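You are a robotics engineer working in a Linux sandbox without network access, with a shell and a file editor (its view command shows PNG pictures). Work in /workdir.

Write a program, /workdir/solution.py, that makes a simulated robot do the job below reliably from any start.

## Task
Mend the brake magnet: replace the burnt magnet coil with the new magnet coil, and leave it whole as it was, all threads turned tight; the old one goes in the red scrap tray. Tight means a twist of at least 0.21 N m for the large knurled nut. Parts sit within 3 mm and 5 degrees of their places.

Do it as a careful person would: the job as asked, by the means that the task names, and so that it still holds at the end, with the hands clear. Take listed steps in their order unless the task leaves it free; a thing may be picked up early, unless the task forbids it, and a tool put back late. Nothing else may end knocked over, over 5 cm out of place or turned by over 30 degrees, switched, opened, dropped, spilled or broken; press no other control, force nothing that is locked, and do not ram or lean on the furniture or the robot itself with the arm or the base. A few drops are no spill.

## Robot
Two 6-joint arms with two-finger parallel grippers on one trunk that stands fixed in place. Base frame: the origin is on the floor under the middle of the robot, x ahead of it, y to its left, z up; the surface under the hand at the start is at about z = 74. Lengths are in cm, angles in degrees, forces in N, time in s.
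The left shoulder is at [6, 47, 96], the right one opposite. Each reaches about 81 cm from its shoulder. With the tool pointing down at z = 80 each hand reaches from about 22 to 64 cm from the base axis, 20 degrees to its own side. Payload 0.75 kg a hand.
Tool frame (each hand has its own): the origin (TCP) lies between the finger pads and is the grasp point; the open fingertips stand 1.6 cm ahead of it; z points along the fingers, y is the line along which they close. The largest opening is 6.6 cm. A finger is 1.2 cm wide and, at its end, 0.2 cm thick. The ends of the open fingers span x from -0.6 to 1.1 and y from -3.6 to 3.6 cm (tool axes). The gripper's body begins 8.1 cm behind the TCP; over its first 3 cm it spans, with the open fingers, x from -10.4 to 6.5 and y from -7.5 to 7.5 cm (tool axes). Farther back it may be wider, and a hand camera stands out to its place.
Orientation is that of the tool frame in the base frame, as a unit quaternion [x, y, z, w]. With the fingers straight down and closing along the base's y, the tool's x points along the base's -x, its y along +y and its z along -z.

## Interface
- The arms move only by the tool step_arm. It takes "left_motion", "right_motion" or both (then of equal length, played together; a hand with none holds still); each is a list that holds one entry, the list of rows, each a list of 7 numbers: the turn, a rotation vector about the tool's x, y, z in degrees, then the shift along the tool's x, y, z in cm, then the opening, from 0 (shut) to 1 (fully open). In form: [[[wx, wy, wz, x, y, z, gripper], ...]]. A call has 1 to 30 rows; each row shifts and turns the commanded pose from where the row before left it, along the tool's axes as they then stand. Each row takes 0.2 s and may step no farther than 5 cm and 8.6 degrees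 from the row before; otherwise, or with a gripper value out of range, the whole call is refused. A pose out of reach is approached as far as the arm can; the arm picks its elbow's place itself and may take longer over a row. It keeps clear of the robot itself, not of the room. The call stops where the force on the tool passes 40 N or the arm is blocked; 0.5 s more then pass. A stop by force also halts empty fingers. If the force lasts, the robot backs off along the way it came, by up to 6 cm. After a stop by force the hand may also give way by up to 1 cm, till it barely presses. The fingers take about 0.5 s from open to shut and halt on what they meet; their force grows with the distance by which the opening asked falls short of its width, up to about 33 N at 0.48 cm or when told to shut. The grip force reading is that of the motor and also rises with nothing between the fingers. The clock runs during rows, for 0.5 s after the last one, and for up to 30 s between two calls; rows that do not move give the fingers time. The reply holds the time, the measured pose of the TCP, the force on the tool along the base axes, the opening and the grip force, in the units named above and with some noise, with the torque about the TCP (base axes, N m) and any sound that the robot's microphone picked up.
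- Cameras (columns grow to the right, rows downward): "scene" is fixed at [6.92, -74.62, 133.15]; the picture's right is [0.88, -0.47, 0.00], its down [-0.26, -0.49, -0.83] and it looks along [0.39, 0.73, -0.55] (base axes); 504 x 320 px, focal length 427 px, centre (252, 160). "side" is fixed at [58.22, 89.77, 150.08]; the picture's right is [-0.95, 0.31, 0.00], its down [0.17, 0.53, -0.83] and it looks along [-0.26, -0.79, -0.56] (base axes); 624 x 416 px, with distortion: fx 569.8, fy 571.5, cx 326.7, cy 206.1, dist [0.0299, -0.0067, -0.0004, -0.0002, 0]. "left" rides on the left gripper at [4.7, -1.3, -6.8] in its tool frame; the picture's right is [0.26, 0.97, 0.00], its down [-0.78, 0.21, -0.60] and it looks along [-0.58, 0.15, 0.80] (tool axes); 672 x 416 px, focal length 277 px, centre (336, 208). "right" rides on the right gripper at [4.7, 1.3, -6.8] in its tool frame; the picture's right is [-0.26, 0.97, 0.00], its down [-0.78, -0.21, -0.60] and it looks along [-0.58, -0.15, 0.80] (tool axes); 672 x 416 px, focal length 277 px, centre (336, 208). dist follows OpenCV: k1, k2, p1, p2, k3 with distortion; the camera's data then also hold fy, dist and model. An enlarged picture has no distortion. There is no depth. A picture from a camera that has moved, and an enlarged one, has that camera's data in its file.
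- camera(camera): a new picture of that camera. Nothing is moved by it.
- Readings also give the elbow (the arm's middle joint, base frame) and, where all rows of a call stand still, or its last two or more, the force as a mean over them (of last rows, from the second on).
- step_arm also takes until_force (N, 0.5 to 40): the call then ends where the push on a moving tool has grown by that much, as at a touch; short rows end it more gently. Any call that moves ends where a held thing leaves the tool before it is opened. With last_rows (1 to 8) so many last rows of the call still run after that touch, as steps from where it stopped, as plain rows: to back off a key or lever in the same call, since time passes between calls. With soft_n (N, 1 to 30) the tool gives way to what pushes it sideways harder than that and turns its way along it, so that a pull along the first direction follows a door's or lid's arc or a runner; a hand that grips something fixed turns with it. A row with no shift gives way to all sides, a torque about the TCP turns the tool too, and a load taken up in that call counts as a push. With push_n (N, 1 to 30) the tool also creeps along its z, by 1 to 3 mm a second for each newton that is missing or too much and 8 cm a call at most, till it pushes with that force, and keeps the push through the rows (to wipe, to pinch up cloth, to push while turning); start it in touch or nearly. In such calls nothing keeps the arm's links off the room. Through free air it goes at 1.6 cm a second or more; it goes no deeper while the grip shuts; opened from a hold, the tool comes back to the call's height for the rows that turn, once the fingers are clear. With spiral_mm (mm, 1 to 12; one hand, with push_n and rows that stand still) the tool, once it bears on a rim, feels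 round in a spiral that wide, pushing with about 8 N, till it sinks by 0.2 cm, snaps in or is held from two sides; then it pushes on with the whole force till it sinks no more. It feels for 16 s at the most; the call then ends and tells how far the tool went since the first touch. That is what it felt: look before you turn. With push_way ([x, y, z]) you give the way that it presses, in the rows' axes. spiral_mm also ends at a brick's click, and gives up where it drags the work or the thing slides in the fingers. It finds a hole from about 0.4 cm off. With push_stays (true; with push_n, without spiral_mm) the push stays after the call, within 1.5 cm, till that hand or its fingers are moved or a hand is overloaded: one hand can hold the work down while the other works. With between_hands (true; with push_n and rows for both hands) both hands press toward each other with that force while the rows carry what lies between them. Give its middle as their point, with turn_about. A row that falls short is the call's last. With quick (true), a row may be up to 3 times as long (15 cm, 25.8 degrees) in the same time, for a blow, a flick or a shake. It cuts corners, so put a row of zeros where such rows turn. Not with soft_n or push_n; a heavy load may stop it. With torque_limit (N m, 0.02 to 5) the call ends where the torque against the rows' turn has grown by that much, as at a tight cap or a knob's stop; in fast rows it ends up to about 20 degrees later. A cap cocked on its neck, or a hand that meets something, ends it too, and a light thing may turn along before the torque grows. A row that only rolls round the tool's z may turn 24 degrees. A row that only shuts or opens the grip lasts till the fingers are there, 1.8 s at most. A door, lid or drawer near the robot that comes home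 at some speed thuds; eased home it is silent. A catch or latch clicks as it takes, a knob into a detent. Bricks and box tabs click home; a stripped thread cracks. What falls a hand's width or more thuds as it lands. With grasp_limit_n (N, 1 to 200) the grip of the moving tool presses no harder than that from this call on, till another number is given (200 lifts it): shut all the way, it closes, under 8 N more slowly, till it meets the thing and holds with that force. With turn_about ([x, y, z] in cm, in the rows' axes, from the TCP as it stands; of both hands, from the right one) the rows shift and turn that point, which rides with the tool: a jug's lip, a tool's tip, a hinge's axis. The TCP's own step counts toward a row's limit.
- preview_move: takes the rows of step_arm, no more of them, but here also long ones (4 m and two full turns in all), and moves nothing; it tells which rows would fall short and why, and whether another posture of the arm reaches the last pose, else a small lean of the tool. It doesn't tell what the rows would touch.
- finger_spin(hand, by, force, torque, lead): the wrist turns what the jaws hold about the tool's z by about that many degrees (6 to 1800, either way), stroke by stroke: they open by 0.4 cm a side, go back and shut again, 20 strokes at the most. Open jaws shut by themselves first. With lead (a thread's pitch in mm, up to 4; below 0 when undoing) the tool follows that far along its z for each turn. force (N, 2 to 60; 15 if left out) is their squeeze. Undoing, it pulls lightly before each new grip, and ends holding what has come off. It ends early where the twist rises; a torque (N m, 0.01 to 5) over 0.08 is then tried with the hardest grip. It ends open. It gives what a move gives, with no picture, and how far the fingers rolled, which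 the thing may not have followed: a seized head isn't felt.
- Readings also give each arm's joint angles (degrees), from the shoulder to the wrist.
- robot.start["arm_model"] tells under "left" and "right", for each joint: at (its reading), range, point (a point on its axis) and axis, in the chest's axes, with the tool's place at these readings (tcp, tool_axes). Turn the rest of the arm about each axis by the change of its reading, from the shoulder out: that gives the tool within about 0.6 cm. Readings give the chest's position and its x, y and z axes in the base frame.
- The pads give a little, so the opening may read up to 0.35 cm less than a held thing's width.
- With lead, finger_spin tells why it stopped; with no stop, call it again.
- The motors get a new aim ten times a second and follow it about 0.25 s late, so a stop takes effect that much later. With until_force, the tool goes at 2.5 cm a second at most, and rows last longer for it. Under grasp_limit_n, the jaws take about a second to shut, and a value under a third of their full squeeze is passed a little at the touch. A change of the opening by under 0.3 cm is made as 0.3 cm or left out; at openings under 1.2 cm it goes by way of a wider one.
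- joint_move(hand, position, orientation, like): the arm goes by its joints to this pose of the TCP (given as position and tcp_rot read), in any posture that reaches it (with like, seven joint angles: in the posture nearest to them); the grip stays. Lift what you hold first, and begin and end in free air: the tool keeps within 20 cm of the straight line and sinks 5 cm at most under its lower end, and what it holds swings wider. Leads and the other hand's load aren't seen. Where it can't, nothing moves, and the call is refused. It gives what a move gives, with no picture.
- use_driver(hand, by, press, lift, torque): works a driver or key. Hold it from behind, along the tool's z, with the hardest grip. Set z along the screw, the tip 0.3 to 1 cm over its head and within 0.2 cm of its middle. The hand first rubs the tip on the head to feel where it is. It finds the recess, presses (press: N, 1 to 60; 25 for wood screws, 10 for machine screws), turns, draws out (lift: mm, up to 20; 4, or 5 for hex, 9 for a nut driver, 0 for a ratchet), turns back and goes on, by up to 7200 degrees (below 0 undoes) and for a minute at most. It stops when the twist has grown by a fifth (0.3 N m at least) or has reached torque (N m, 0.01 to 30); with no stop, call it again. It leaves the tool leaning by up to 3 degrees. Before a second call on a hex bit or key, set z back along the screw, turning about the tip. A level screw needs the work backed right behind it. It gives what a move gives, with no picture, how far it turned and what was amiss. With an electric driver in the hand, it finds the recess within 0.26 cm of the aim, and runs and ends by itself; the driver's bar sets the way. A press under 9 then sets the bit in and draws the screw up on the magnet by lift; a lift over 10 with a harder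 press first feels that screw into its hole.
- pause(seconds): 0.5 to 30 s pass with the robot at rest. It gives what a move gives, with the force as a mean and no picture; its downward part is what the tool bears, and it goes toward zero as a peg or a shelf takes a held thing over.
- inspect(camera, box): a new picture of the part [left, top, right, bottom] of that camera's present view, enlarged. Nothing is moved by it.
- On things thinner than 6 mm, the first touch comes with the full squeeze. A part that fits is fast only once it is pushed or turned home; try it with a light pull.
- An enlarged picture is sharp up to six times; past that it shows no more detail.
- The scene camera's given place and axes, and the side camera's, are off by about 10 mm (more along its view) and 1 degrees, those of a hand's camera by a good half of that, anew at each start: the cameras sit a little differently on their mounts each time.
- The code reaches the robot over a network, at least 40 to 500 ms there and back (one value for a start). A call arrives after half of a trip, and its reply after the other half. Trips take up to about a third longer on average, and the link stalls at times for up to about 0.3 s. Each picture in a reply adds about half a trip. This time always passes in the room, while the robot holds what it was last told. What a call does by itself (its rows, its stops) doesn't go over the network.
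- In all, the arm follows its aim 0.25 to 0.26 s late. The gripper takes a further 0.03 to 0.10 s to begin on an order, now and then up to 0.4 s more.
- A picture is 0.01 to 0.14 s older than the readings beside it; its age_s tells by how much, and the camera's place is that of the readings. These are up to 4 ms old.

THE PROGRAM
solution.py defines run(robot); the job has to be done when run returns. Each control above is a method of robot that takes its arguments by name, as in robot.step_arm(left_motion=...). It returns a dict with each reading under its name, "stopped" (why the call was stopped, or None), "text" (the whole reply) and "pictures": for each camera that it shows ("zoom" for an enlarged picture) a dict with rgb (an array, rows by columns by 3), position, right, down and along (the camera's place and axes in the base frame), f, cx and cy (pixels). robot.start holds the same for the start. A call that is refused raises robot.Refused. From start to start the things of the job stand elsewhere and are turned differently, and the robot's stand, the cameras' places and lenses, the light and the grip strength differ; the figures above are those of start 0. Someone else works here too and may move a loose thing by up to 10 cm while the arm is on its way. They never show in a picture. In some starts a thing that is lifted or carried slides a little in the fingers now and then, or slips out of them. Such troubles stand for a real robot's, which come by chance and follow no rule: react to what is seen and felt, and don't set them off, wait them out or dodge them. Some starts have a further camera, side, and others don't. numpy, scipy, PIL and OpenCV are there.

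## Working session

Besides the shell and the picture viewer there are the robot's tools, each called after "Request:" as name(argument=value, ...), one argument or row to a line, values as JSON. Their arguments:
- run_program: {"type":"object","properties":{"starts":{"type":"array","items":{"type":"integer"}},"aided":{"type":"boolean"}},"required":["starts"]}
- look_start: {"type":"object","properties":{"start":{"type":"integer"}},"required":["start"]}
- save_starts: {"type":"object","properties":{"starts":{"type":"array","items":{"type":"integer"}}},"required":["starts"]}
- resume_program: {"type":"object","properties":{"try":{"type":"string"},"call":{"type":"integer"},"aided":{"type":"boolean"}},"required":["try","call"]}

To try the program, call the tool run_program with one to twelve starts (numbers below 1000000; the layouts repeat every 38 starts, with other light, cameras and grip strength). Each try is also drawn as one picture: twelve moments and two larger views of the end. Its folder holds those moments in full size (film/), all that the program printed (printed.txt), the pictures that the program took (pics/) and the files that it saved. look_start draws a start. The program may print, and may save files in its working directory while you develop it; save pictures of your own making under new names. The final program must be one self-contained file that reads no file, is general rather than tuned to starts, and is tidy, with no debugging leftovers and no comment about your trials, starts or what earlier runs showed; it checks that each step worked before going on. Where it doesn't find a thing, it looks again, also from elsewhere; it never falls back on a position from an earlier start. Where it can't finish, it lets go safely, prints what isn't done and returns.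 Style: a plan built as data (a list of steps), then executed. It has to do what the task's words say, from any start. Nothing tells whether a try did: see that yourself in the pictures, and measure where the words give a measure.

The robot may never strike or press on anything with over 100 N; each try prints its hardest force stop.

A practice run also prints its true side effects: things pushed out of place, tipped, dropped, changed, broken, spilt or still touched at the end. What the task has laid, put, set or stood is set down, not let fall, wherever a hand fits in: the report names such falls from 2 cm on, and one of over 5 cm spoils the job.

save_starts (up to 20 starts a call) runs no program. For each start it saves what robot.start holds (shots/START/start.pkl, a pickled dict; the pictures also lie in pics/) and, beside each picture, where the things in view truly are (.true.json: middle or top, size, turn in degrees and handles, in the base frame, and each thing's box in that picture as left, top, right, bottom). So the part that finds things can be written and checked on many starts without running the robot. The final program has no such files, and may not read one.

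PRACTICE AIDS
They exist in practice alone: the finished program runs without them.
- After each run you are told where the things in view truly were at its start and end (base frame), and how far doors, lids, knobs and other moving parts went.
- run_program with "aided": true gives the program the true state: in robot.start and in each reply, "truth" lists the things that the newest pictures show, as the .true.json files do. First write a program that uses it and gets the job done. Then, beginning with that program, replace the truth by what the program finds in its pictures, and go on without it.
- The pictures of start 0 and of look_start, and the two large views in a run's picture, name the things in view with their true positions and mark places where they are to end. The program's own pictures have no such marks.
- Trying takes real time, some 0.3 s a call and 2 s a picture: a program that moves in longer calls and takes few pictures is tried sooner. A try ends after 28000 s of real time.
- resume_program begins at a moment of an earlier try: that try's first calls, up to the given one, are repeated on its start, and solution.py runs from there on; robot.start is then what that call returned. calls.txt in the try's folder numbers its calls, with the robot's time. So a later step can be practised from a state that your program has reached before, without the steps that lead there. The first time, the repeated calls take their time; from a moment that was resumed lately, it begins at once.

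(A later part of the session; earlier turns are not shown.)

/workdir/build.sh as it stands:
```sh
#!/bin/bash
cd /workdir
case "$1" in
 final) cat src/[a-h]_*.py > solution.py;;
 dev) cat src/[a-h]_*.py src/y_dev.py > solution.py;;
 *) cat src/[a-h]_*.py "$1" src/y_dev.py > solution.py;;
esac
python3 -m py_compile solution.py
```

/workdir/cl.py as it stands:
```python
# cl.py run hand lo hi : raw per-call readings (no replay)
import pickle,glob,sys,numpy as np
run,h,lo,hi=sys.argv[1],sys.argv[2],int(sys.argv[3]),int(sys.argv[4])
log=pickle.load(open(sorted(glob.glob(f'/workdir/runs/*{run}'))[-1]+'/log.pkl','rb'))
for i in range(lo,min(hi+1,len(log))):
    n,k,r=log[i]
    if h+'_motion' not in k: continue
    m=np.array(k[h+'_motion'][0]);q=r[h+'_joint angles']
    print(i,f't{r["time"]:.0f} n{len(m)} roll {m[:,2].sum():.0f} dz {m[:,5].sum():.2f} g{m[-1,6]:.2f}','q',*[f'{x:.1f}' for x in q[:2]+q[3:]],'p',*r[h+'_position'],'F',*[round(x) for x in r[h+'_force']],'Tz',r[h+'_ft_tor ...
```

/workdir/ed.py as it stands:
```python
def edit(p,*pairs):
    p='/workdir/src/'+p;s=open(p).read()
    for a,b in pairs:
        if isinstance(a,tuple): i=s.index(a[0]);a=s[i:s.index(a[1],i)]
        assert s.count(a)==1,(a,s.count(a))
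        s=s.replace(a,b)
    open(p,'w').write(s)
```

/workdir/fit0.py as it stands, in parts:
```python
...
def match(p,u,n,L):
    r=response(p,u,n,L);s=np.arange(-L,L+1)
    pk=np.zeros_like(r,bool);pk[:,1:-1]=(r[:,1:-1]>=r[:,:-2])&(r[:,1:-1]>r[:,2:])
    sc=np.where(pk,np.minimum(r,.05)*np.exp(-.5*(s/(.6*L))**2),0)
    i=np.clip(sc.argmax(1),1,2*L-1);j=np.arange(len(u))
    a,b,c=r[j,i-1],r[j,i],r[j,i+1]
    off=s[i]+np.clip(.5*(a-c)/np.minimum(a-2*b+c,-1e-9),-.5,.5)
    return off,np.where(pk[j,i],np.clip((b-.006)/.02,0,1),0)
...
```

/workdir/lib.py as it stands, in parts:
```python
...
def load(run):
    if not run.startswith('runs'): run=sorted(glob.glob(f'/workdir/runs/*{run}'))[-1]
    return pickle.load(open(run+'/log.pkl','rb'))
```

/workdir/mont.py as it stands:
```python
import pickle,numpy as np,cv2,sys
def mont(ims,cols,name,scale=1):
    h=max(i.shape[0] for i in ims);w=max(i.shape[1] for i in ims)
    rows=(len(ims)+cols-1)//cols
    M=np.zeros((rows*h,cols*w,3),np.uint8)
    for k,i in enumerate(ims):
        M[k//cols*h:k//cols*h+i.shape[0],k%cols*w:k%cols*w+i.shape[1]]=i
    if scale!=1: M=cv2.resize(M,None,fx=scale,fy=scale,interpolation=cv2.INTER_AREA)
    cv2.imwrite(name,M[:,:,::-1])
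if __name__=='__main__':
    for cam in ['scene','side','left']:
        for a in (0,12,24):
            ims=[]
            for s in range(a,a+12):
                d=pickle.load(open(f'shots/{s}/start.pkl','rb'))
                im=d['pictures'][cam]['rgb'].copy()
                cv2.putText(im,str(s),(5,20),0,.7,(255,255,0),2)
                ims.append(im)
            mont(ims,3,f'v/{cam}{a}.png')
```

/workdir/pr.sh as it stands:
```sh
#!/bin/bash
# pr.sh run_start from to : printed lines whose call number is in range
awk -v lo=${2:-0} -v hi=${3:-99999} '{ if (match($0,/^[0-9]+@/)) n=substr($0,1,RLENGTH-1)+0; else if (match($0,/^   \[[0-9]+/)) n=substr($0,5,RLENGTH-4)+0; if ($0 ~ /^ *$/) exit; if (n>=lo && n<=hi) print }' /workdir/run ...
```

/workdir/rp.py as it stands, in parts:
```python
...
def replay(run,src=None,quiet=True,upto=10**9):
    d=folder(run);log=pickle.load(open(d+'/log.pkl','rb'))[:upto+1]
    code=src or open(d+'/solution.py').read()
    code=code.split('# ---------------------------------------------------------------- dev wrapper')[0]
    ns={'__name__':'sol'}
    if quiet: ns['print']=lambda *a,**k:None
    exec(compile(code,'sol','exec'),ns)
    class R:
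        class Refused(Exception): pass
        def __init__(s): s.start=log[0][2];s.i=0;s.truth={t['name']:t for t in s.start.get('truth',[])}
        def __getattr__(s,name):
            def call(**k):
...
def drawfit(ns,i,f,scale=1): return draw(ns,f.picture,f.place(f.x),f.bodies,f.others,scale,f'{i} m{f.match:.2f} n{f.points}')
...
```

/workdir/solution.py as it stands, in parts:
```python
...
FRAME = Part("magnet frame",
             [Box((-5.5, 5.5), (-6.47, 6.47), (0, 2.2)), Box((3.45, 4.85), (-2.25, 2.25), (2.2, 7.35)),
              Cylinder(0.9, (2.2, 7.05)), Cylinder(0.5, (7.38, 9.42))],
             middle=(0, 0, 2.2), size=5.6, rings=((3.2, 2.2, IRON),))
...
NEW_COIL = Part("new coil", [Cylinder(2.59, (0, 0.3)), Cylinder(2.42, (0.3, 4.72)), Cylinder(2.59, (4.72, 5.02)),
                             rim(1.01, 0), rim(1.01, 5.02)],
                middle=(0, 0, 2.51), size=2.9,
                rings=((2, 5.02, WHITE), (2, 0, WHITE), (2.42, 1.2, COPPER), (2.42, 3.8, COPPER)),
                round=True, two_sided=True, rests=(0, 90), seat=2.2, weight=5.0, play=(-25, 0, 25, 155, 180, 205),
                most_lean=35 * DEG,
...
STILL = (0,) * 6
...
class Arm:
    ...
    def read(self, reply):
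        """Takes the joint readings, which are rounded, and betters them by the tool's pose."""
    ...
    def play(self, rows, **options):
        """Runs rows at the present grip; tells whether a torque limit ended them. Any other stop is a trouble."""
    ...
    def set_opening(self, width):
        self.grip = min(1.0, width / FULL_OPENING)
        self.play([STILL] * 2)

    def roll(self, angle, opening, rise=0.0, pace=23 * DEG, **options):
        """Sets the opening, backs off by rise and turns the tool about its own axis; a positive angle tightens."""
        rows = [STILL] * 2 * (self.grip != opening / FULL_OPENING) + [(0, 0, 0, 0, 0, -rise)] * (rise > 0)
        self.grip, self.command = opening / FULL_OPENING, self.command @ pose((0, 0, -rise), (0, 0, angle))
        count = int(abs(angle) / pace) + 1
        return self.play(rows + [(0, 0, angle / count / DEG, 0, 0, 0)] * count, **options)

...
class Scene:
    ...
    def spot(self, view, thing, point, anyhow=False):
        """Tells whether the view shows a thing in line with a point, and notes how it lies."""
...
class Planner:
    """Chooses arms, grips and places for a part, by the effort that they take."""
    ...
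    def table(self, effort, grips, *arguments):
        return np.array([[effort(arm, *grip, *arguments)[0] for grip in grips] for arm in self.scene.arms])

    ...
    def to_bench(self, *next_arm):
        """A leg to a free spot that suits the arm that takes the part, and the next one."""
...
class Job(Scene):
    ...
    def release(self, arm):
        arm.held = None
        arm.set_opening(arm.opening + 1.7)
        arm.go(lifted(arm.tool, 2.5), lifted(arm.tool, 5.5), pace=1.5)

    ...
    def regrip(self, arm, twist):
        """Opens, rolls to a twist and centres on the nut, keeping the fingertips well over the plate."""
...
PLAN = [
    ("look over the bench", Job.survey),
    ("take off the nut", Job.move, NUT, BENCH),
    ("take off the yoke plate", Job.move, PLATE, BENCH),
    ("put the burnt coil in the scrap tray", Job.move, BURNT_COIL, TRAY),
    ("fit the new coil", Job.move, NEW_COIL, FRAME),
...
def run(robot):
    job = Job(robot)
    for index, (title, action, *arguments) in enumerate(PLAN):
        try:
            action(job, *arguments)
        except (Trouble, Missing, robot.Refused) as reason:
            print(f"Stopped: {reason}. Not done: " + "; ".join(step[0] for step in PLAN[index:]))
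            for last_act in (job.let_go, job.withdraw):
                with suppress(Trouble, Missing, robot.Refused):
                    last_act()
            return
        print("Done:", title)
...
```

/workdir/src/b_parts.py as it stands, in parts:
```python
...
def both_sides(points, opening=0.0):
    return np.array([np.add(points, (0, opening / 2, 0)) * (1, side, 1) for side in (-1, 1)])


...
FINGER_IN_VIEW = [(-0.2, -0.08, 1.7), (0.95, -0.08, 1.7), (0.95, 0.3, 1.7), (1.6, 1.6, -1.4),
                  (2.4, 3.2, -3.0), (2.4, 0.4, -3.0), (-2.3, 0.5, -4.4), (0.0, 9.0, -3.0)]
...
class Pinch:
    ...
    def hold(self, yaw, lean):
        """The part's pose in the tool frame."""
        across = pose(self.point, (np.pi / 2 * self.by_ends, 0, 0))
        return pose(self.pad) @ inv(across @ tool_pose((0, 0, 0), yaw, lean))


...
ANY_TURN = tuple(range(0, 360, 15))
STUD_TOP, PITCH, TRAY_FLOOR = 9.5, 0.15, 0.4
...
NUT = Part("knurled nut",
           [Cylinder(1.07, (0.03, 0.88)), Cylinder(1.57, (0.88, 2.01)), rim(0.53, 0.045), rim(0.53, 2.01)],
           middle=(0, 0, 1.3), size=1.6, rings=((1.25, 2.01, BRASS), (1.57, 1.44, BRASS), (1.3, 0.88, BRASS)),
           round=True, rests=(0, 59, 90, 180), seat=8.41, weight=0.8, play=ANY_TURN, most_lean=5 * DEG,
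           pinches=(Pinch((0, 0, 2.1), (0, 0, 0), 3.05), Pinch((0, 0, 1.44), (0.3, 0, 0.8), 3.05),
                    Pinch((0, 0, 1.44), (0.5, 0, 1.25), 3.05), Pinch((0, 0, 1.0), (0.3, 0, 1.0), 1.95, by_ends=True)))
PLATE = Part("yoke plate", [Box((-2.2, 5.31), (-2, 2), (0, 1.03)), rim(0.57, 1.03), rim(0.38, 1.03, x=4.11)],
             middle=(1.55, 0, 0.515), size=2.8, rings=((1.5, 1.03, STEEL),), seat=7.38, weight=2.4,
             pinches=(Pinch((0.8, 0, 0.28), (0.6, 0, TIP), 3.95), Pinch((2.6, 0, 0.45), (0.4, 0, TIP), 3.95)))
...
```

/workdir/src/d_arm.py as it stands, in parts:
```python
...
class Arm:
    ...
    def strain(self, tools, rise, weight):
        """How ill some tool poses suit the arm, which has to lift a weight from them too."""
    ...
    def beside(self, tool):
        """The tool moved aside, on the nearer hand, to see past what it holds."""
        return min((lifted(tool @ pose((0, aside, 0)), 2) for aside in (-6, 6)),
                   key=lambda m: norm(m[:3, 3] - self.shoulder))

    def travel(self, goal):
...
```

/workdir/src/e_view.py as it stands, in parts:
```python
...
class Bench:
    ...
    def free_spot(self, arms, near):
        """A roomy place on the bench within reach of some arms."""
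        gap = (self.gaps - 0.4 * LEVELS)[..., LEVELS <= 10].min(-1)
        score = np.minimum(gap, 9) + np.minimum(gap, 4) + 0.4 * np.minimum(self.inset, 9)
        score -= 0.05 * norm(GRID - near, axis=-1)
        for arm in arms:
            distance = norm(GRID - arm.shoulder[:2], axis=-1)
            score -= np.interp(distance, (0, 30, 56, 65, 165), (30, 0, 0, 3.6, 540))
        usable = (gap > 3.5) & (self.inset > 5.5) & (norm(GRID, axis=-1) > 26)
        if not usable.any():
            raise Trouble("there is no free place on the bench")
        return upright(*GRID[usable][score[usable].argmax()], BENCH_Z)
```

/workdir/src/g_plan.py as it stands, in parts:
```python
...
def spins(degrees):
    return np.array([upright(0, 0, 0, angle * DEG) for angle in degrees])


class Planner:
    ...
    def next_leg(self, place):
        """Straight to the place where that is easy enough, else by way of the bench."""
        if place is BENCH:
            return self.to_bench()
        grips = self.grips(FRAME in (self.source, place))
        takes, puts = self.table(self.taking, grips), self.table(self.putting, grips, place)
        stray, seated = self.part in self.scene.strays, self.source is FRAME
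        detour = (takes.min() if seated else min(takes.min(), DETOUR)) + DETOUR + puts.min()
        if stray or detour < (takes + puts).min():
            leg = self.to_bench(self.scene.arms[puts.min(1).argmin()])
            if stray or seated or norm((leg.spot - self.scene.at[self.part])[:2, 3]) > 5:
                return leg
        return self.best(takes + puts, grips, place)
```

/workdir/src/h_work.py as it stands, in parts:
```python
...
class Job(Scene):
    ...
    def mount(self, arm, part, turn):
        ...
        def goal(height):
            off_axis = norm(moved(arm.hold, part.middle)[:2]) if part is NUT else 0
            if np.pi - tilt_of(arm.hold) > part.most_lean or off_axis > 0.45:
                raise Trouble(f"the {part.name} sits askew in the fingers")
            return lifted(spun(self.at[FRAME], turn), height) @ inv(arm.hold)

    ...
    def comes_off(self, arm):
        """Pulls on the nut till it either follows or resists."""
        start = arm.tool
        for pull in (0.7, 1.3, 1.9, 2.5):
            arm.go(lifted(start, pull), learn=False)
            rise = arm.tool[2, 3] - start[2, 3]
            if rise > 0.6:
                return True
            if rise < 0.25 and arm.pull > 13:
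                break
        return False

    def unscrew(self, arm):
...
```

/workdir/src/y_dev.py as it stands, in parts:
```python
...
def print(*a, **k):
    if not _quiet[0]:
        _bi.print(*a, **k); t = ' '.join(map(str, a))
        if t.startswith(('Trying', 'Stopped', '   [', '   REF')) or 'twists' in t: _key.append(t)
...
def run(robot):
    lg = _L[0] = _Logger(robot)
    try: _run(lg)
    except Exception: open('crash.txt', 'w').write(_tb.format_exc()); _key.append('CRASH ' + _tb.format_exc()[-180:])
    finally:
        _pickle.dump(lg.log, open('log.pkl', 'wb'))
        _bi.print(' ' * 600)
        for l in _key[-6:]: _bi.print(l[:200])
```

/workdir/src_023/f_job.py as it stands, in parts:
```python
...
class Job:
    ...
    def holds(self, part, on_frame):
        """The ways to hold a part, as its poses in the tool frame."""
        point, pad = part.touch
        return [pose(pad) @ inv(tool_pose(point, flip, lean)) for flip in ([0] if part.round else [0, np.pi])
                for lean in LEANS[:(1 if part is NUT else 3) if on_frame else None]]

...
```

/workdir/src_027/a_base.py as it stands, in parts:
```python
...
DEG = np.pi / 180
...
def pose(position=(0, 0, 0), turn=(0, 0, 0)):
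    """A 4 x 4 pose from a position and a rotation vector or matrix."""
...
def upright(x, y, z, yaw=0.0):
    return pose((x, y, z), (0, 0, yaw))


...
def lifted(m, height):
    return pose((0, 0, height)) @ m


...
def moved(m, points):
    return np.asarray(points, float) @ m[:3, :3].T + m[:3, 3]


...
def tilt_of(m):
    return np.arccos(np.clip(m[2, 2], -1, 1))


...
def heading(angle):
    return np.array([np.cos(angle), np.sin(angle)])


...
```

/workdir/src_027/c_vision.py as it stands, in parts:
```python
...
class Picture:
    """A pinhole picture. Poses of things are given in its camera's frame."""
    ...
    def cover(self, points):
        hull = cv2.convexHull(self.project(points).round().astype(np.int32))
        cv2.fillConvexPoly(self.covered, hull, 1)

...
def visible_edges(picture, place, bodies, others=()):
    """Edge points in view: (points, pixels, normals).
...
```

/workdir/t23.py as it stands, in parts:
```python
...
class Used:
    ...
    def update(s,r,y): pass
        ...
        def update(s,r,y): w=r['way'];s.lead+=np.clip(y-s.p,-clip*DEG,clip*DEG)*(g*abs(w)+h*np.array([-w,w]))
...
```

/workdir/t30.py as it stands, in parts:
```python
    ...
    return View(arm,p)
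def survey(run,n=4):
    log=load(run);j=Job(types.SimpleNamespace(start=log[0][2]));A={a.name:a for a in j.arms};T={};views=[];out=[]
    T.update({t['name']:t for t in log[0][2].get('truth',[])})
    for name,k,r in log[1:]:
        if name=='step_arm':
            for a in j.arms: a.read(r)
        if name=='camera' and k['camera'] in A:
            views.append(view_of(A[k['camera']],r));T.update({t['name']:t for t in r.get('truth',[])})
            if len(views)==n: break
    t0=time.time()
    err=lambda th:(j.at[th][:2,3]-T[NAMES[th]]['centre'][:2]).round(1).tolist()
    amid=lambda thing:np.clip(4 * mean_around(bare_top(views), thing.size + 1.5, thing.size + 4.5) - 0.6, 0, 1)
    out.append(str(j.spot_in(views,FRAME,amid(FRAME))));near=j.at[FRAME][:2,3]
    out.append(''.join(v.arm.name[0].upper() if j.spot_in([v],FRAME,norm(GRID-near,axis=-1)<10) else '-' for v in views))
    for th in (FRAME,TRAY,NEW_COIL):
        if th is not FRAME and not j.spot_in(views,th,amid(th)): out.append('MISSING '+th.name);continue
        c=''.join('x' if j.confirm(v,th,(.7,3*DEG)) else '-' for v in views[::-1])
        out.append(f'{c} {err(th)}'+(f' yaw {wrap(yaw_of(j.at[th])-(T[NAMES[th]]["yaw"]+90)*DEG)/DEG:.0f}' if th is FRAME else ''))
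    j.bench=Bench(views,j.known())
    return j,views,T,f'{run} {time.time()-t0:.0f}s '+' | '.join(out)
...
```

```bash
cd /workdir && cat > t53.py <<'E'
import glob,pickle,re,numpy as np
for d in sorted(glob.glob('runs/02[3-9]_*')+glob.glob('runs/03*_*')):
    try: log=pickle.load(open(d+'/log.pkl','rb'))
    except Exception: continue
    out=[]
    for l in open(d+'/printed.txt'):
        m=re.match(r'(\d+)@\d+ comes_off (\w+)',l)
        if not m: continue
        i=int(m[1]);h='left' if 'left_motion' in log[i][1] else 'right'
        j=i
        while abs(np.array(log[j][1][h+'_motion'][0])[:,2].sum())<100: j-=1
        z0=log[j][2][h+'_position'][2]
        out.append(m[2][0]+' '+' '.join(f"{log[k][2][h+'_position'][2]-z0:.2f}/{-log[k][2][h+'_force'][2]:.0f}" for k in range(j+1,i+1)))
    print(d[5:],' | '.join(out))
E
python3 t53.py
```

```text
023_start11 F 0.20/3 0.45/1
023_start17 F 0.48/1 0.44/6 -0.03/5 | F 0.20/7 0.03/3 | F 0.27/2 0.08/0 | F 0.03/4 0.19/3
023_start18 T 0.55/4 1.02/6
023_start25 F 0.35/5 0.08/1 | F 0.30/5 0.11/1 | F 0.33/3 0.19/1 | F 0.34/5 0.16/1 | F 0.36/5 0.88/6 -0.02/-6 | F 0.30/7 0.16/-2 | T 0.50/6 1.18/6
023_start34 T 0.56/6 1.38/5 | F 0.01/20 0.00/-1
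023_start6 T 0.47/5 1.22/7 | F 0.14/20 0.11/-7
024_start11 F 0.02/10 0.04/9 0.07/15 0.05/-3 | T 0.24/4 0.24/3 0.57/4 1.18/3
024_start18 F 0.14/17 0.11/-5 | T 0.34/5 0.63/6 | F 0.13/19 0.10/-2
025_start18 
025_start28 
025_start35 
025_start9 
026_start11 
026_start18 
026_start35 
026_start37 
027_start11 F 0.03/14 0.01/0 | T -0.02/3 0.11/3 0.80/3 | F 0.15/19 0.13/-2
027_start18 F 0.12/15 0.10/-3 | T 0.25/6 0.66/6 | F 0.05/19 0.02/-2
027_start35 F 0.00/15 0.00/1 | T 0.43/5 0.90/1 | F 0.00/12 0.00/8 0.02/10 0.01/4 -0.37/-18 | F 0.02/16 0.02/13 | T 0.04/4 0.91/6 | F 0.01/6 0.04/15 0.03/5
027_start37 F 0.03/5 0.10/19 0.06/0 | T 0.97/2 | F 0.03/14 0.01/-1 | F 0.12/7 0.13/13 0.08/-9 | F 0.03/5 0.15/16 0.04/-1 | T 0.46/3 0.87/4 | F 0.03/11 0.04/15 0.00/-3
028_start11 
029_start11 F 0.01/7 0.02/14 | T 0.16/0 0.24/2 0.86/3 | F 0.02/17
029_start24 T 0.04/7 0.05/12 1.12/6 | T 0.23/8 1.18/5 | T 0.85/4 | T 0.53/3 1.43/4 | T 0.72/3 | T 0.39/5 0.92/5 | T 0.94/3 | T 1.30/1 | T 0.40/2 1.31/1 | T 0.58/4 1.74/2 | T 0.67/5
029_start35 F 0.03/17 | T 0.13/6 0.56/5 1.30/3 | F 0.16/21
029_start37 T 0.27/18 0.33/17 0.34/11 2.05/1 | F 0.05/17
030_start24 F 0.15/17
031_start44 F 0.15/18 | T 0.41/5 0.96/6 | F 0.05/22
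031_start47 F 0.02/14 | T 0.63/4 | T 0.29/16 0.43/22 0.54/23 0.68/25 | F 0.10/18 | T 0.54/5 0.95/6 | T 0.26/19 0.31/20 0.56/22 1.05/21 | F 0.02/19
031_start55 F 0.01/9 0.03/7 0.04/17 | T 0.71/4 | F 0.01/9 0.05/20
031_start56 F 0.02/12 0.22/17 | T 0.23/6 0.56/6 1.18/6 | F 0.03/19
031_start63 F 0.02/11 0.04/16 | T 0.39/6 1.13/4 | F 0.09/18
031_start72 F 0.11/15 | T 0.26/4 0.68/6 | F 0.05/19
```

```bash
cd /workdir && cat lib.py && cat > t54.py <<'E'
import rp,numpy as np,time,sys
src=open('/workdir/runs/031_start47/solution.py').read().split('# ---------------------------------------------------------------- dev wrapper')[0]
src=src.replace("    job = Job(robot)\n","    job = globals()['JOB'] = Job(robot)\n")
ns=rp.replay('031_start47',src,upto=105)
globals().update({k:v for k,v in ns.items() if not k.startswith('__')})
j=JOB
import pickle
p=Planner(j,NEW_COIL)
grips=p.grips(True)
np.set_printoptions(precision=1,suppress=True,linewidth=200)
print([a.name for a in j.arms])
takes,puts=p.table(p.taking,grips),p.table(p.putting,grips,FRAME)
print(takes,puts)
leg=p.to_bench(j.arms[puts.min(1).argmin()]);print(leg.spot[:2,3],j.at[NEW_COIL][:2,3])
import cv2
H=j.bench.heights
im=cv2.applyColorMap(np.clip(H*20+40*(j.bench.inset>0),0,255).astype(np.uint8)[::-1,::-1],cv2.COLORMAP_TURBO)
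cv2.imwrite('v/a.png',cv2.resize(im,None,fx=4,fy=4,interpolation=0))
E
python3 t54.py
```

```text
import pickle,time,types,glob,sys,json
exec(''.join(open(f).read() for f in sorted(glob.glob('/workdir/src/[a-h]_*.py'))))
np.set_printoptions(precision=2,suppress=True,linewidth=220,sign=' ',floatmode='fixed')
def load(run):
    if not run.startswith('runs'): run=sorted(glob.glob(f'/workdir/runs/*{run}'))[-1]
    return pickle.load(open(run+'/log.pkl','rb'))
```

```bash
cd /workdir && python3 t54.py; echo rc $?; ls runs/031_start47 | head
```

```text
rc 0
calls.txt
film
film.png
log.pkl
pics
printed.txt
solution.py
```

```bash
cd /workdir && sed -i "s/if not k.startswith('__')}/if not k.startswith('__') and k!='print'}/" t54.py && python3 t54.py
```

```text
['right', 'left']
[[939.7 686.9 479.5 318.2 219. ]
 [  0.    0.5   1.3   3.4   5.1]] [[ 22.9   3.8   1.3   2.4   3.7]
 [223.7 158.9 114.7  85.3  66.9]]
[32.5 11. ] [36.2 14.3]
```

View /workdir/v/a.png

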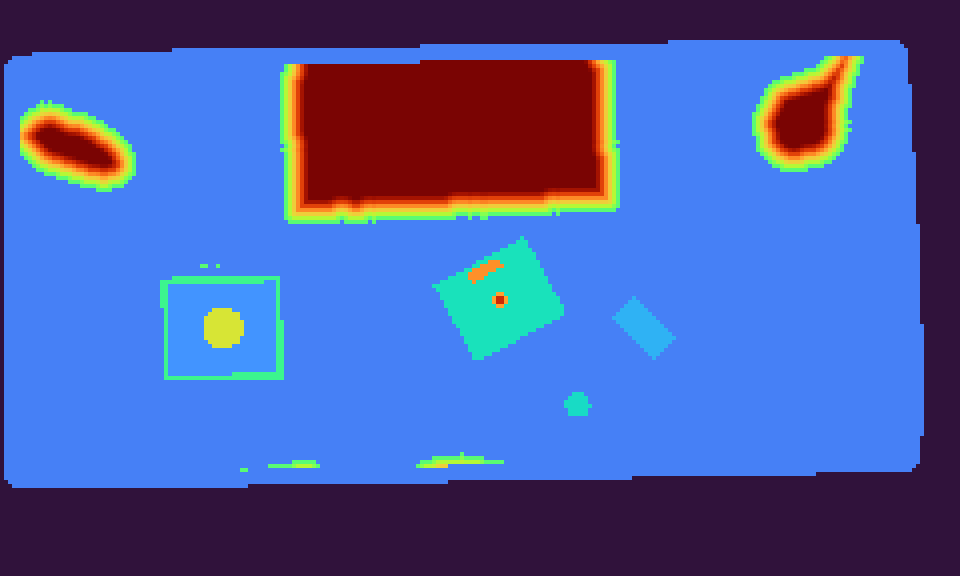

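```bash
cd /workdir && cat > t55.py <<'E'
from lib import *
log=load('031_start47');j=Job(types.SimpleNamespace(start=log[0][2]));a=[x for x in j.arms if x.name=='right'][0]
for part in (NEW_COIL,PLATE,NUT):
    print(part.name)
    for d in range(50,74,2):
        at=upright(*(a.shoulder[:2]+d*heading(60*DEG)),74)@spins(ANY_TURN)
        es=[a.strain(at@inv(part.pinches[0].hold(y,l)),3,part.weight).min() for l in np.arange(0,.85*part.most_lean,7*DEG) for y in (0,)]
        print(d,np.array(es).round(0))
E
python3 t55.py
```

```text
new coil
50 [ 0.00  0.00  1.00  3.00  5.00]
52 [ 0.00  0.00  1.00  2.00  5.00]
54 [ 0.00  0.00  1.00  2.00  5.00]
56 [ 8.00  0.00  1.00  2.00  5.00]
58 [ 41.00  14.00   2.00   2.00   4.00]
60 [ 112.00   53.00   23.00    7.00    4.00]
62 [ 235.00  126.00   68.00   35.00   16.00]
64 [ 407.00  250.00  145.00   88.00   53.00]
66 [ 628.00  426.00  269.00  170.00  114.00]
68 [ 897.00  650.00  449.00  294.00  203.00]
70 [ 1214.00   923.00   677.00   479.00   327.00]
72 [ 1579.00  1243.00   953.00   712.00   519.00]
yoke plate
50 [ 0.00  0.00  1.00]
52 [ 0.00  0.00  1.00]
54 [ 0.00  0.00  1.00]
56 [ 0.00  0.00  1.00]
58 [ 2.00  0.00  1.00]
60 [ 5.00  3.00  1.00]
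62 [ 19.00  17.00   2.00]
64 [ 51.00  54.00  12.00]
66 [ 120.00  132.00   45.00]
68 [ 231.00  251.00  119.00]
70 [ 383.00  410.00  233.00]
72 [ 576.00  612.00  389.00]
knurled nut
50 [ 0.00]
52 [ 0.00]
54 [ 0.00]
56 [ 0.00]
58 [ 1.00]
60 [ 10.00]
62 [ 31.00]
64 [ 65.00]
66 [ 110.00]
68 [ 177.00]
70 [ 281.00]
72 [ 423.00]
```

```bash
cd /workdir && cat > t56.py <<'E'
import rp,numpy as np,sys
from mont import mont
ns=rp.replay('031_start47',upto=240)
ims=[]
for want in (116,163,198,234,196,190):
    fs=[f for i,f in ns['FITS'] if i==want and f.count==12]
    f=max(fs,key=lambda f:f.match*f.points)
    ims.append(rp.drawfit(ns,want,f))
mont(ims,2,'v/a.png',1)
E
python3 t56.py
```

```text
(no output)
```

View /workdir/v/a.png

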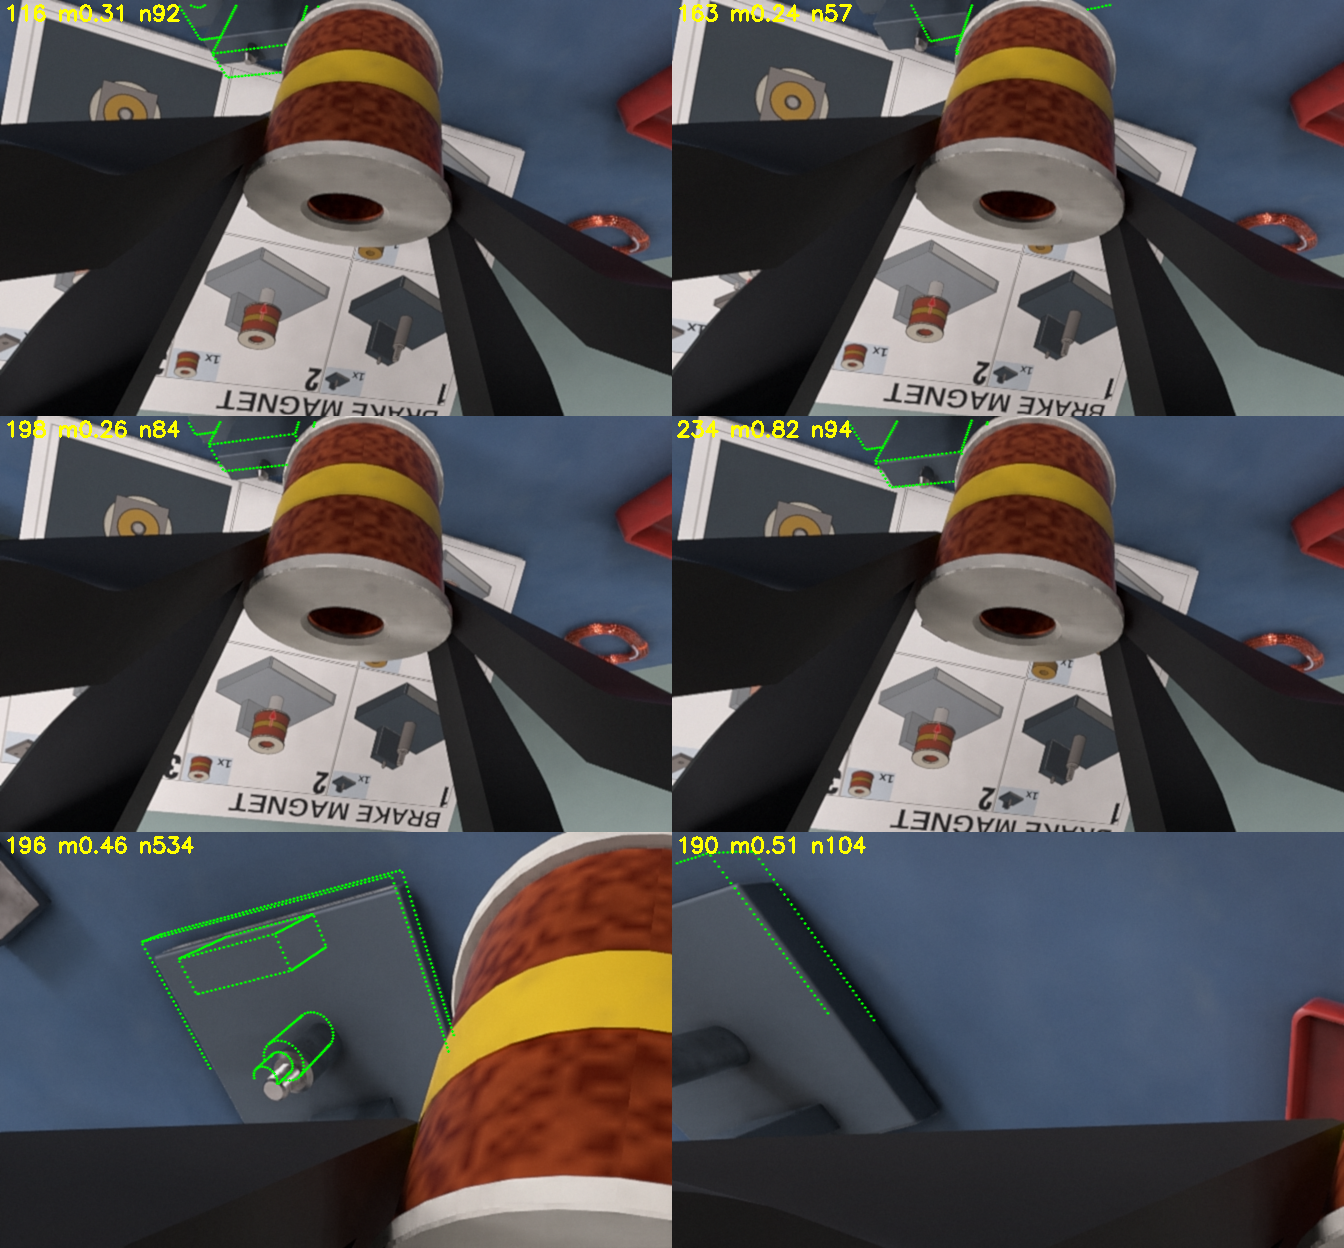

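```bash
cd /workdir && cat > t57.py <<'E'
from lib import *
log=load('031_start47');j=Job(types.SimpleNamespace(start=log[0][2]))
F=upright(42,0,74,0)
for a in j.arms:
  for part,leans,yaws in ((NEW_COIL,(0,14,28),(0,)),(PLATE,(0,14),(0,np.pi))):
    for yaw in yaws:
      for lean in leans:
        hold=part.pinches[0].hold(yaw,lean*DEG)
        tool=lifted(F,STUD_TOP)@inv(hold);row=[]
        for back in (0,3,6,9):
            r=[]
            for aside in (-6,6):
                t=lifted(tool@pose((0,aside,0)),2);d=t[:3,0]*(1,1,0);t=pose(back*d/norm(d))@t
                p=Picture(log[0][2]['pictures'][a.name])
                for f in both_sides(FINGER_IN_VIEW,part.pinches[0].width): p.cover(moved(inv(a.mount),f))
                n=len(visible_edges(p,inv(t@a.mount)@F,[(FRAME.shapes,np.eye(4))]+([(NEW_COIL.shapes,pose((0,0,2.2)))] if part is PLATE else []),[(part.shapes,inv(a.mount)@hold)])[0])
                r.append(n)
            row.append(r)
        print(a.name,part.name,round(yaw),lean,row)
E
python3 t57.py
```

```text
right new coil 0 0 [[245, 287], [165, 200], [145, 116], [149, 113]]
right new coil 0 14 [[265, 294], [209, 250], [151, 192], [139, 101]]
right new coil 0 28 [[139, 246], [214, 235], [203, 180], [157, 158]]
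right yoke plate 0 0 [[279, 274], [234, 270], [202, 142], [194, 206]]
right yoke plate 0 14 [[280, 307], [272, 266], [222, 274], [220, 160]]
right yoke plate 3 0 [[288, 256], [280, 220], [214, 139], [172, 237]]
right yoke plate 3 14 [[236, 245], [246, 205], [256, 135], [186, 169]]
left new coil 0 0 [[249, 222], [188, 128], [112, 153], [124, 150]]
left new coil 0 14 [[280, 254], [205, 182], [174, 115], [93, 130]]
left new coil 0 28 [[240, 130], [206, 224], [143, 185], [135, 106]]
left yoke plate 0 0 [[243, 229], [259, 188], [133, 154], [234, 151]]
left yoke plate 0 14 [[276, 251], [227, 220], [260, 194], [176, 161]]
left yoke plate 3 0 [[226, 250], [209, 246], [193, 209], [235, 74]]
left yoke plate 3 14 [[231, 215], [190, 219], [141, 219], [194, 168]]
```

```bash
cd /workdir && cp -r src src_031 && python3 - <<'E'
from ed import edit
edit('h_work.py',
('''            rise = arm.tool[2, 3] - start[2, 3]
            if rise > 0.6:
                return True
            if rise < 0.25 and arm.pull > 13:
                break
        return False
''','''            if arm.pull > 13:
                break
            if arm.tool[2, 3] - start[2, 3] > 0.6:
                return True
        return False
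'''),
('''            off_axis = norm(moved(arm.hold, part.middle)[:2]) if part is NUT else 0
            if np.pi - tilt_of(arm.hold) > part.most_lean or off_axis > 0.45:
''','''            slid = moved(arm.hold, arm.pinch.point) * (part is NUT)
            if np.pi - tilt_of(arm.hold) > part.most_lean or norm(slid[:2]) > 0.45 or slid[2] > 0.8:
'''))
edit('e_view.py',('(0, 30, 56, 65, 165), (30, 0, 0, 3.6, 540))','(0, 30, 56, 60, 63, 163), (30, 0, 0, 1, 4.5, 400))'))
edit('g_plan.py',('[:2, 3]) > 5:','[:2, 3]) > 3:'))
edit('d_arm.py',('''        """The tool moved aside, on the nearer hand, to see past what it holds."""
        return min((lifted(tool @ pose((0, aside, 0)), 2) for aside in (-6, 6)),
                   key=lambda m: norm(m[:3, 3] - self.shoulder))
''','''        """The tool moved to the nearer side, and back as far as it leans, to see past what it holds."""
        back = pose((*-6 * tool[:2, 2], 2))
        return min((back @ tool @ pose((0, aside, 0)) for aside in (-6, 6)),
                   key=lambda m: norm(m[:3, 3] - self.shoulder))
'''))
E
timeout 560 python3 t30.py 031_start47 031_start56 031_start55 031_start63 029_start35 029_start37 029_start11 029_start24 025_start28 031_start72 2>&1 | cut -c1-330
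```

```text
031_start47 33s True | --RR | xxxx [-0.4, -0.3] yaw -0 | xxx- [-6.4, -0.4] | xx-- [-1.8, -0.4]; k:r L0 e0+0 43,-22; y:r L-7 e1+1 36,-32; b:r L-21 e2+6 31,5; b:l L0 e2+0; n:l L0 e0+0 32,7; n:r L-28 e10+4; y:r L-7 e1+1; k:r L0 e0+0 14s
031_start56 39s True | --LL | xxx- [-1.2, 0.6] yaw -1 | xx-x [-2.1, 2.0] | xxxx [-1.9, 2.0]; k:r L0 e0+0 33,-27; y:r L0 e1+0 42,-34; b:r L0 e0+3 32,1; b:l L8 e1+1; n:l L0 e0+0 36,5; n:r L-28 e6+4; y:r L0 e0+1; k:r L0 e0+0 10s
031_start55 39s True | L-LL | xxxx [3.1, 1.5] yaw 4 | xx-x [0.8, 0.8] | xxx- [2.0, 0.5]; k:r L0 e45+0 52,-36; y:r L-14 e9+3 36,-36; b:r L-28 e15+5 36,0; b:l L-7 e1+1; n:r L-28 e5+15; y:r L-14 e3+9; k:r L0 e0+45 8s
031_start63 26s True | ---R | xxxx [-2.7, 1.7] yaw 1 | xxx- [-0.3, 0.8] | xx-- [-0.7, 1.1]; k:l L0 e0+0 33,-2; y:l L0 e1+0 44,51; b:l L0 e1+0; n:r L-30 e6+4 34,6; n:l L0 e0+1; y:l L0 e0+1; k:l L0 e0+0 8s
029_start35 23s True | ---L | xxxx [1.2, 1.4] yaw 2 | xxxx [0.7, 1.6] | x-x- [1.4, 0.8]; k:r L0 e31+0 40,-18; y:r L-14 e27+2 40,-30; b:r L-28 e55+4 36,5; b:l L0 e0+0; n:r L-28 e5+55; y:r L-14 e2+27; k:r L0 e0+31 6s
029_start37 29s True | ---L | xxxx [0.6, 0.1] yaw 1 | xx-x [0.4, 0.0] | xxx- [0.1, 0.0]; k:r L0 e11+0 48,-36; y:r L0 e12+0 40,-45; b:r L-28 e28+4 36,5; b:l L0 e0+0; n:r L-28 e6+28; y:r L0 e0+12; k:r L0 e0+11 8s
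029_start11 24s True | ---R | xxxx [0.8, -1.5] yaw -3 | xxxx [-0.2, -0.5] | xx-- [-0.7, -0.8]; k:l L0 e21+0 52,44; y:l L0 e21+0 39,44; b:l L-28 e43+5; n:r L-7 e1+1 35,-6; n:l L-28 e4+43; y:l L0 e0+21; k:l L0 e0+21 8s
029_start24 37s True | -LRR | xxxx [0.2, -0.3] yaw 1 | xxx- [-0.1, 0.1] | xx-- [1.2, 0.1]; k:l L0 e1+0 38,44; y:l L-7 e2+0 50,46; b:l L-14 e2+1; n:r L-30 e13+5 36,-8; n:r L-28 e5+20; y:l L-7 e0+2; k:l L0 e0+1 10s
025_start28 25s True | ---R | xx-- [0.8, -1.2] yaw -2 | xxx- [4.9, -2.1] | xx-x [0.6, -1.9]; k:l L0 e9+1 39,-1; y:l L-14 e6+3 42,50; b:l L-28 e9+5; n:r L-30 e5+4 37,5; n:l L-28 e5+9; y:l L-14 e3+6; k:l L0 e1+9 10s
031_start72 29s True | --LL | xxx- [-0.6, 0.7] yaw 1 | xxxx [-1.5, 0.5] | x--- [-0.6, 0.0]; k:r L0 e0+0 38,-30; y:r L0 e1+0 49,-36; b:r L0 e0+0 30,1; b:l L0 e0+0; n:r L-7 e4+1; y:r L0 e0+1; k:r L0 e0+0 9s
```

```bash
cd /workdir && sed -i 's/def survey(run,n=4)/def survey(run,n=6)/' t30.py && timeout 560 python3 t30.py 031_start47 025_start28 031_start55 031_start63 029_start24 031_start44 2>&1 | cut -c1-330
```

```text
031_start47 45s True | --RR-L | xxxxxx [-0.8, 0.4] yaw 1 | xxxxx- [-1.3, 0.3] | xxxxx- [-0.4, 0.3]; k:r L0 e0+0 29,-13; y:r L-7 e1+1 44,-21; b:r L-14 e1+1 29,-4; b:l L-7 e1+1; n:l L0 e0+0 31,8; n:r L-28 e4+4; y:r L-7 e1+1; k:r L0 e0+0 9s
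025_start28 45s True | ---RLL | xxxx-- [-0.4, -0.1] yaw 1 | xxxxx- [-0.8, 0.0] | x-xx-x [-0.1, -0.1]; k:l L0 e1+0 38,0; y:l L-7 e2+1 52,50; b:l L-21 e4+3; n:r L-22 e3+6 44,-0; n:l L-28 e6+5; y:l L-7 e1+2; k:l L0 e0+1 7s
031_start55 59s True | L-LLRR | xxxxxx [0.5, -0.3] yaw 0 | xxxx-x [0.5, -0.9] | xxxxx- [-0.5, -0.3]; k:r L0 e9+0 48,-37; y:r L-14 e2+2 32,-14; b:r L-21 e3+2 30,-2; b:l L0 e0+0; n:r L-21 e4+3; y:r L-14 e2+2; k:r L0 e0+9 9s
031_start63 47s True | ---RLL | xxxxxx [0.4, 1.0] yaw -2 | xxxxx- [0.9, 0.7] | xxxx-- [0.2, 0.6]; k:l L0 e0+0 34,0; y:l L0 e1+0 40,50; b:l L-7 e1+1; n:r L-30 e8+5 41,-2; n:l L-28 e4+5; y:l L0 e0+1; k:l L0 e0+0 8s
029_start24 50s True | -LRRLL | xxxxxx [-0.7, 0.1] yaw 2 | xxxxx- [-0.5, 0.1] | x-xx-- [0.7, 0.6]; k:l L0 e0+0 38,44; y:l L-7 e1+0 50,46; b:l L-14 e2+1; n:r L-37 e10+7 36,-8; n:r L-28 e5+17; y:l L-7 e0+1; k:l L0 e0+0 8s
031_start44 49s True | -RLLRR | xxxxx- [-0.4, 0.1] yaw 2 | xxxx-x [-0.3, 0.0] | xxx--- [0.7, -0.3]; k:r L0 e0+0 50,-30; y:r L0 e0+0 34,0; b:r L-14 e1+8 44,0; b:l L-30 e4+5; n:r L-21 e8+3; y:r L0 e0+0; k:r L0 e0+0 5s
```

```bash
cd /workdir && ./pr.sh 031_start55 208 223 && python3 cl.py 031_start55 right 212 221 && cat > exp/x32.py <<'E'
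RESUME=('031_start55',219)
def _undo(self):
    arm=self.active
    self.regrip(arm,0); arm.set_opening(0); arm.play([STILL]*3)
    print('zero',arm.torque, arm.twist/DEG)
    for k in range(14):
        arm.roll(-1.5*DEG,0); arm.play([STILL]*3); print('undo',k,round(arm.twist/DEG,1),round(arm.torque,2))
    for k in range(3):
        arm.roll(-10*DEG,0); arm.play([STILL]*3); print('free',k,round(arm.twist/DEG,1),round(arm.torque,2))
    for k in range(30):
        arm.roll(2*DEG if k>2 else 10*DEG,0); arm.play([STILL]*3); print('tight',k,round(arm.twist/DEG,1),round(arm.torque,2))
        if arm.torque>0.5: break
    self.release(arm)
PLAN[-1]=("undo",_undo)
E
cat src_031/[a-h]_*.py exp/x32.py src/y_dev.py > solution.py
```

```text
   [214 step_arm t=469.5] stopped in row 8 (right hand): the torque grew by the amount asked; the commanded pose is  []
219@477 bears_twist True seated 8.45 w 3.0 twists [ 0.05  0.    0.05  0.06  0.02 -0.03 -0.03  0.02 -0.03  0.    0.47  0.41]
222@480 confirm magnet frame r True m0.67/0.67/673 [45.23 -2.56 74.  ] y12.2 t0 T[45.1, -2.8, 78.7] -78.0 0
222@480 check_seat m0.92/0.92/106 [-0.05 -0.08  0.02] [ 0.58 -0.67 -0.  ] T[45.1, -2.8, 83.4] -165.0 0
Done: screw the nut on tight
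Done: take the hands clear
212 t466 n17 roll -310 dz -1.80 g0.66 q 49.2 59.0 32.6 -1.8 87.9 -152.6 p 44.99 -2.77 85.52 F 10 12 0 Tz 0.02 w 4.37 
213 t467 n2 roll 0 dz 0.32 g0.66 q 49.0 58.9 34.7 -1.4 85.3 -152.8 p 45.1 -2.71 84.53 F 13 15 -1 Tz -0.03 w 4.37 
214 t470 n28 roll 310 dz 0.00 g0.00 q 49.0 58.7 35.2 -1.9 84.9 -104.4 p 45.28 -2.84 84.49 F 9 13 3 Tz -0.03 w 3.0 8 (right hand): the torque grew by the amount asked; the com
215 t472 n8 roll 106 dz -1.80 g0.66 q 49.0 58.4 32.5 -1.7 88.1 0.7 p 45.15 -2.84 86.23 F 3 2 0 Tz 0.02 w 4.32 
216 t474 n2 roll -1 dz 0.81 g0.66 q 49.4 58.4 34.1 -1.7 85.6 0.7 p 45.07 -2.36 85.45 F 8 9 1 Tz -0.03 w 4.32 
217 t474 n2 roll 1 dz 0.50 g0.66 q 49.1 58.3 35.2 -1.4 84.8 0.7 p 45.16 -2.63 84.85 F 8 11 2 Tz 0.0 w 4.32 
218 t476 n3 roll 4 dz 0.00 g0.00 q 49.0 58.2 35.5 -1.4 84.5 1.6 p 45.21 -2.66 84.81 F 12 13 4 Tz 0.47 w 3.0 
219 t477 n4 roll 0 dz 0.00 g0.00 q 49.0 58.2 35.6 -1.4 84.4 2.1 p 45.21 -2.66 84.81 F 11 12 4 Tz 0.41 w 3.0 
220 t479 n2 roll 0 dz 0.00 g0.71 q 49.0 58.2 35.5 -1.3 84.8 4.3 p 45.13 -2.71 84.82 F -8 -9 -2 Tz 0.02 w 4.7 
221 t480 n6 roll -0 dz -7.17 g0.71 q 49.0 52.9 34.7 -1.2 88.3 4.5 p 44.99 -2.8 90.66 F 1 1 -4 Tz 0.02 w 4.7 
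```

Request:
resume_program(
  try="031_start55",
  call=219,
  aided=true,
)

```text
start 55: the program ran to its end; ended at 590 s after 76 calls; force stops 0; side effects: none; picture: runs/032_start55/film.png
truly, at the start (base frame, cm): brake magnet frame middle [45.1, -2.8, 78.7], turned -78.0 degrees; new magnet coil middle [41.3, -24.2, 76.5], turned 34.0 degrees; yoke plate middle [46.6, -2.4, 81.8], turned -78.0 degrees; large knurled nut middle [45.1, -2.8, 83.4], turned -78.0 degrees; burnt magnet coil middle [45.1, -2.8, 78.7], turned -78.0 degrees; scrap top [44.5, 32.0, 74.4], turned -90.0 degrees; red scrap tray middle [44.5, 32.0, 75.5], turned -90.0 degrees; leaflet middle [64.6, -6.5, 87.3], turned -94.0 degrees
truly, at the end (base frame, cm): brake magnet frame middle [45.1, -2.8, 78.7], turned -78.0 degrees; new magnet coil middle [45.1, -2.7, 78.7], turned -4.0 degrees; yoke plate middle [46.6, -2.4, 81.8], turned -78.0 degrees; large knurled nut middle [45.1, -2.8, 83.4], turned -168.0 degrees; burnt magnet coil middle [44.7, 31.9, 76.9], turned -9.0 degrees; scrap top [44.5, 32.0, 74.4], turned -90.0 degrees; leaflet middle [64.6, -6.5, 87.3], turned -94.0 degrees; red scrap tray middle [44.5, 32.0, 75.5], turned -90.0 degrees
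219@477 bears_twist True seated 8.45 w 3.0 twists [ 0.05  0.    0.05  0.06  0.02 -0.03 -0.03  0.02 -0.03  0.    0.47  0.41]
222@510 confirm magnet frame r True m0.67/0.67/651 [45.24 -2.56 74.  ] y12.2 t0 T[45.1, -2.8, 78.7] -78.0 0
222@510 check_seat m0.87/0.87/105 [-0.05 -0.07  0.02] [ 0.91 -0.45 -0.  ] T[45.1, -2.8, 83.4] -167.0 0
Done: screw the nut on tight
225@516 settle 0.15 miss [ 0.08 -0.05  0.3 ]
zero 0.042421195524599026 -0.09545115711791383
undo 0 -0.3 -0.17
undo 1 -0.9 -0.38
undo 2 -1.9 -0.39
undo 3 -3.7 -0.39
undo 4 -5.6 -0.31
undo 5 -7.4 -0.29
undo 6 -9.4 -0.24
undo 7 -10.9 -0.14
undo 8 -12.7 -0.18
undo 9 -13.9 -0.14
undo 10 -15.8 -0.16
undo 11 -17.4 -0.12
undo 12 -18.9 -0.11
undo 13 -20.8 -0.05
free 0 -30.5 -0.02
free 1 -40.7 -0.03
free 2 -50.7 -0.09
tight 0 -41.9 0.03
tight 1 -31.8 0.06
tight 2 -21.6 0.05
tight 3 -19.9 0.08
tight 4 -18.2 0.12
tight 5 -16.0 0.16
tight 6 -14.6 0.16
tight 7 -12.8 0.21
tight 8 -10.8 0.25
tight 9 -8.9 0.26
tight 10 -7.2 0.34
tight 11 -5.4 0.38
tight 12 -3.6 0.41
tight 13 -2.0 0.38
tight 14 -0.5 0.48
tight 15 1.5 0.52
Done: undo
                                                                                                                                                                                                                                                                                                                                                                                                                                                                                                                                                                                                                        
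219@477 bears_twist True seated 8.45 w 3.0 twists [ 0.05  0.    0.05  0.06  0.02 -0.03 -0.03  0.02 -0.03  0.    0.47  0.41]
```

```bash
cd /workdir && python3 - <<'E'
from ed import edit
edit('y_dev.py',("_bi.print(' ' * 600)","_bi.print(' ' * 1500)"),("for l in _key[-6:]: _bi.print(l[:200])","_key[:] = [l for l in _key if 'torque grew' not in l and 'held thing left the tool; the' not in l]\n        for l in _key[-6:]: _bi.print(l[:130].replace('stopped in row', 'row'))"))
E
./build.sh dev
```

```text
(no output)
```

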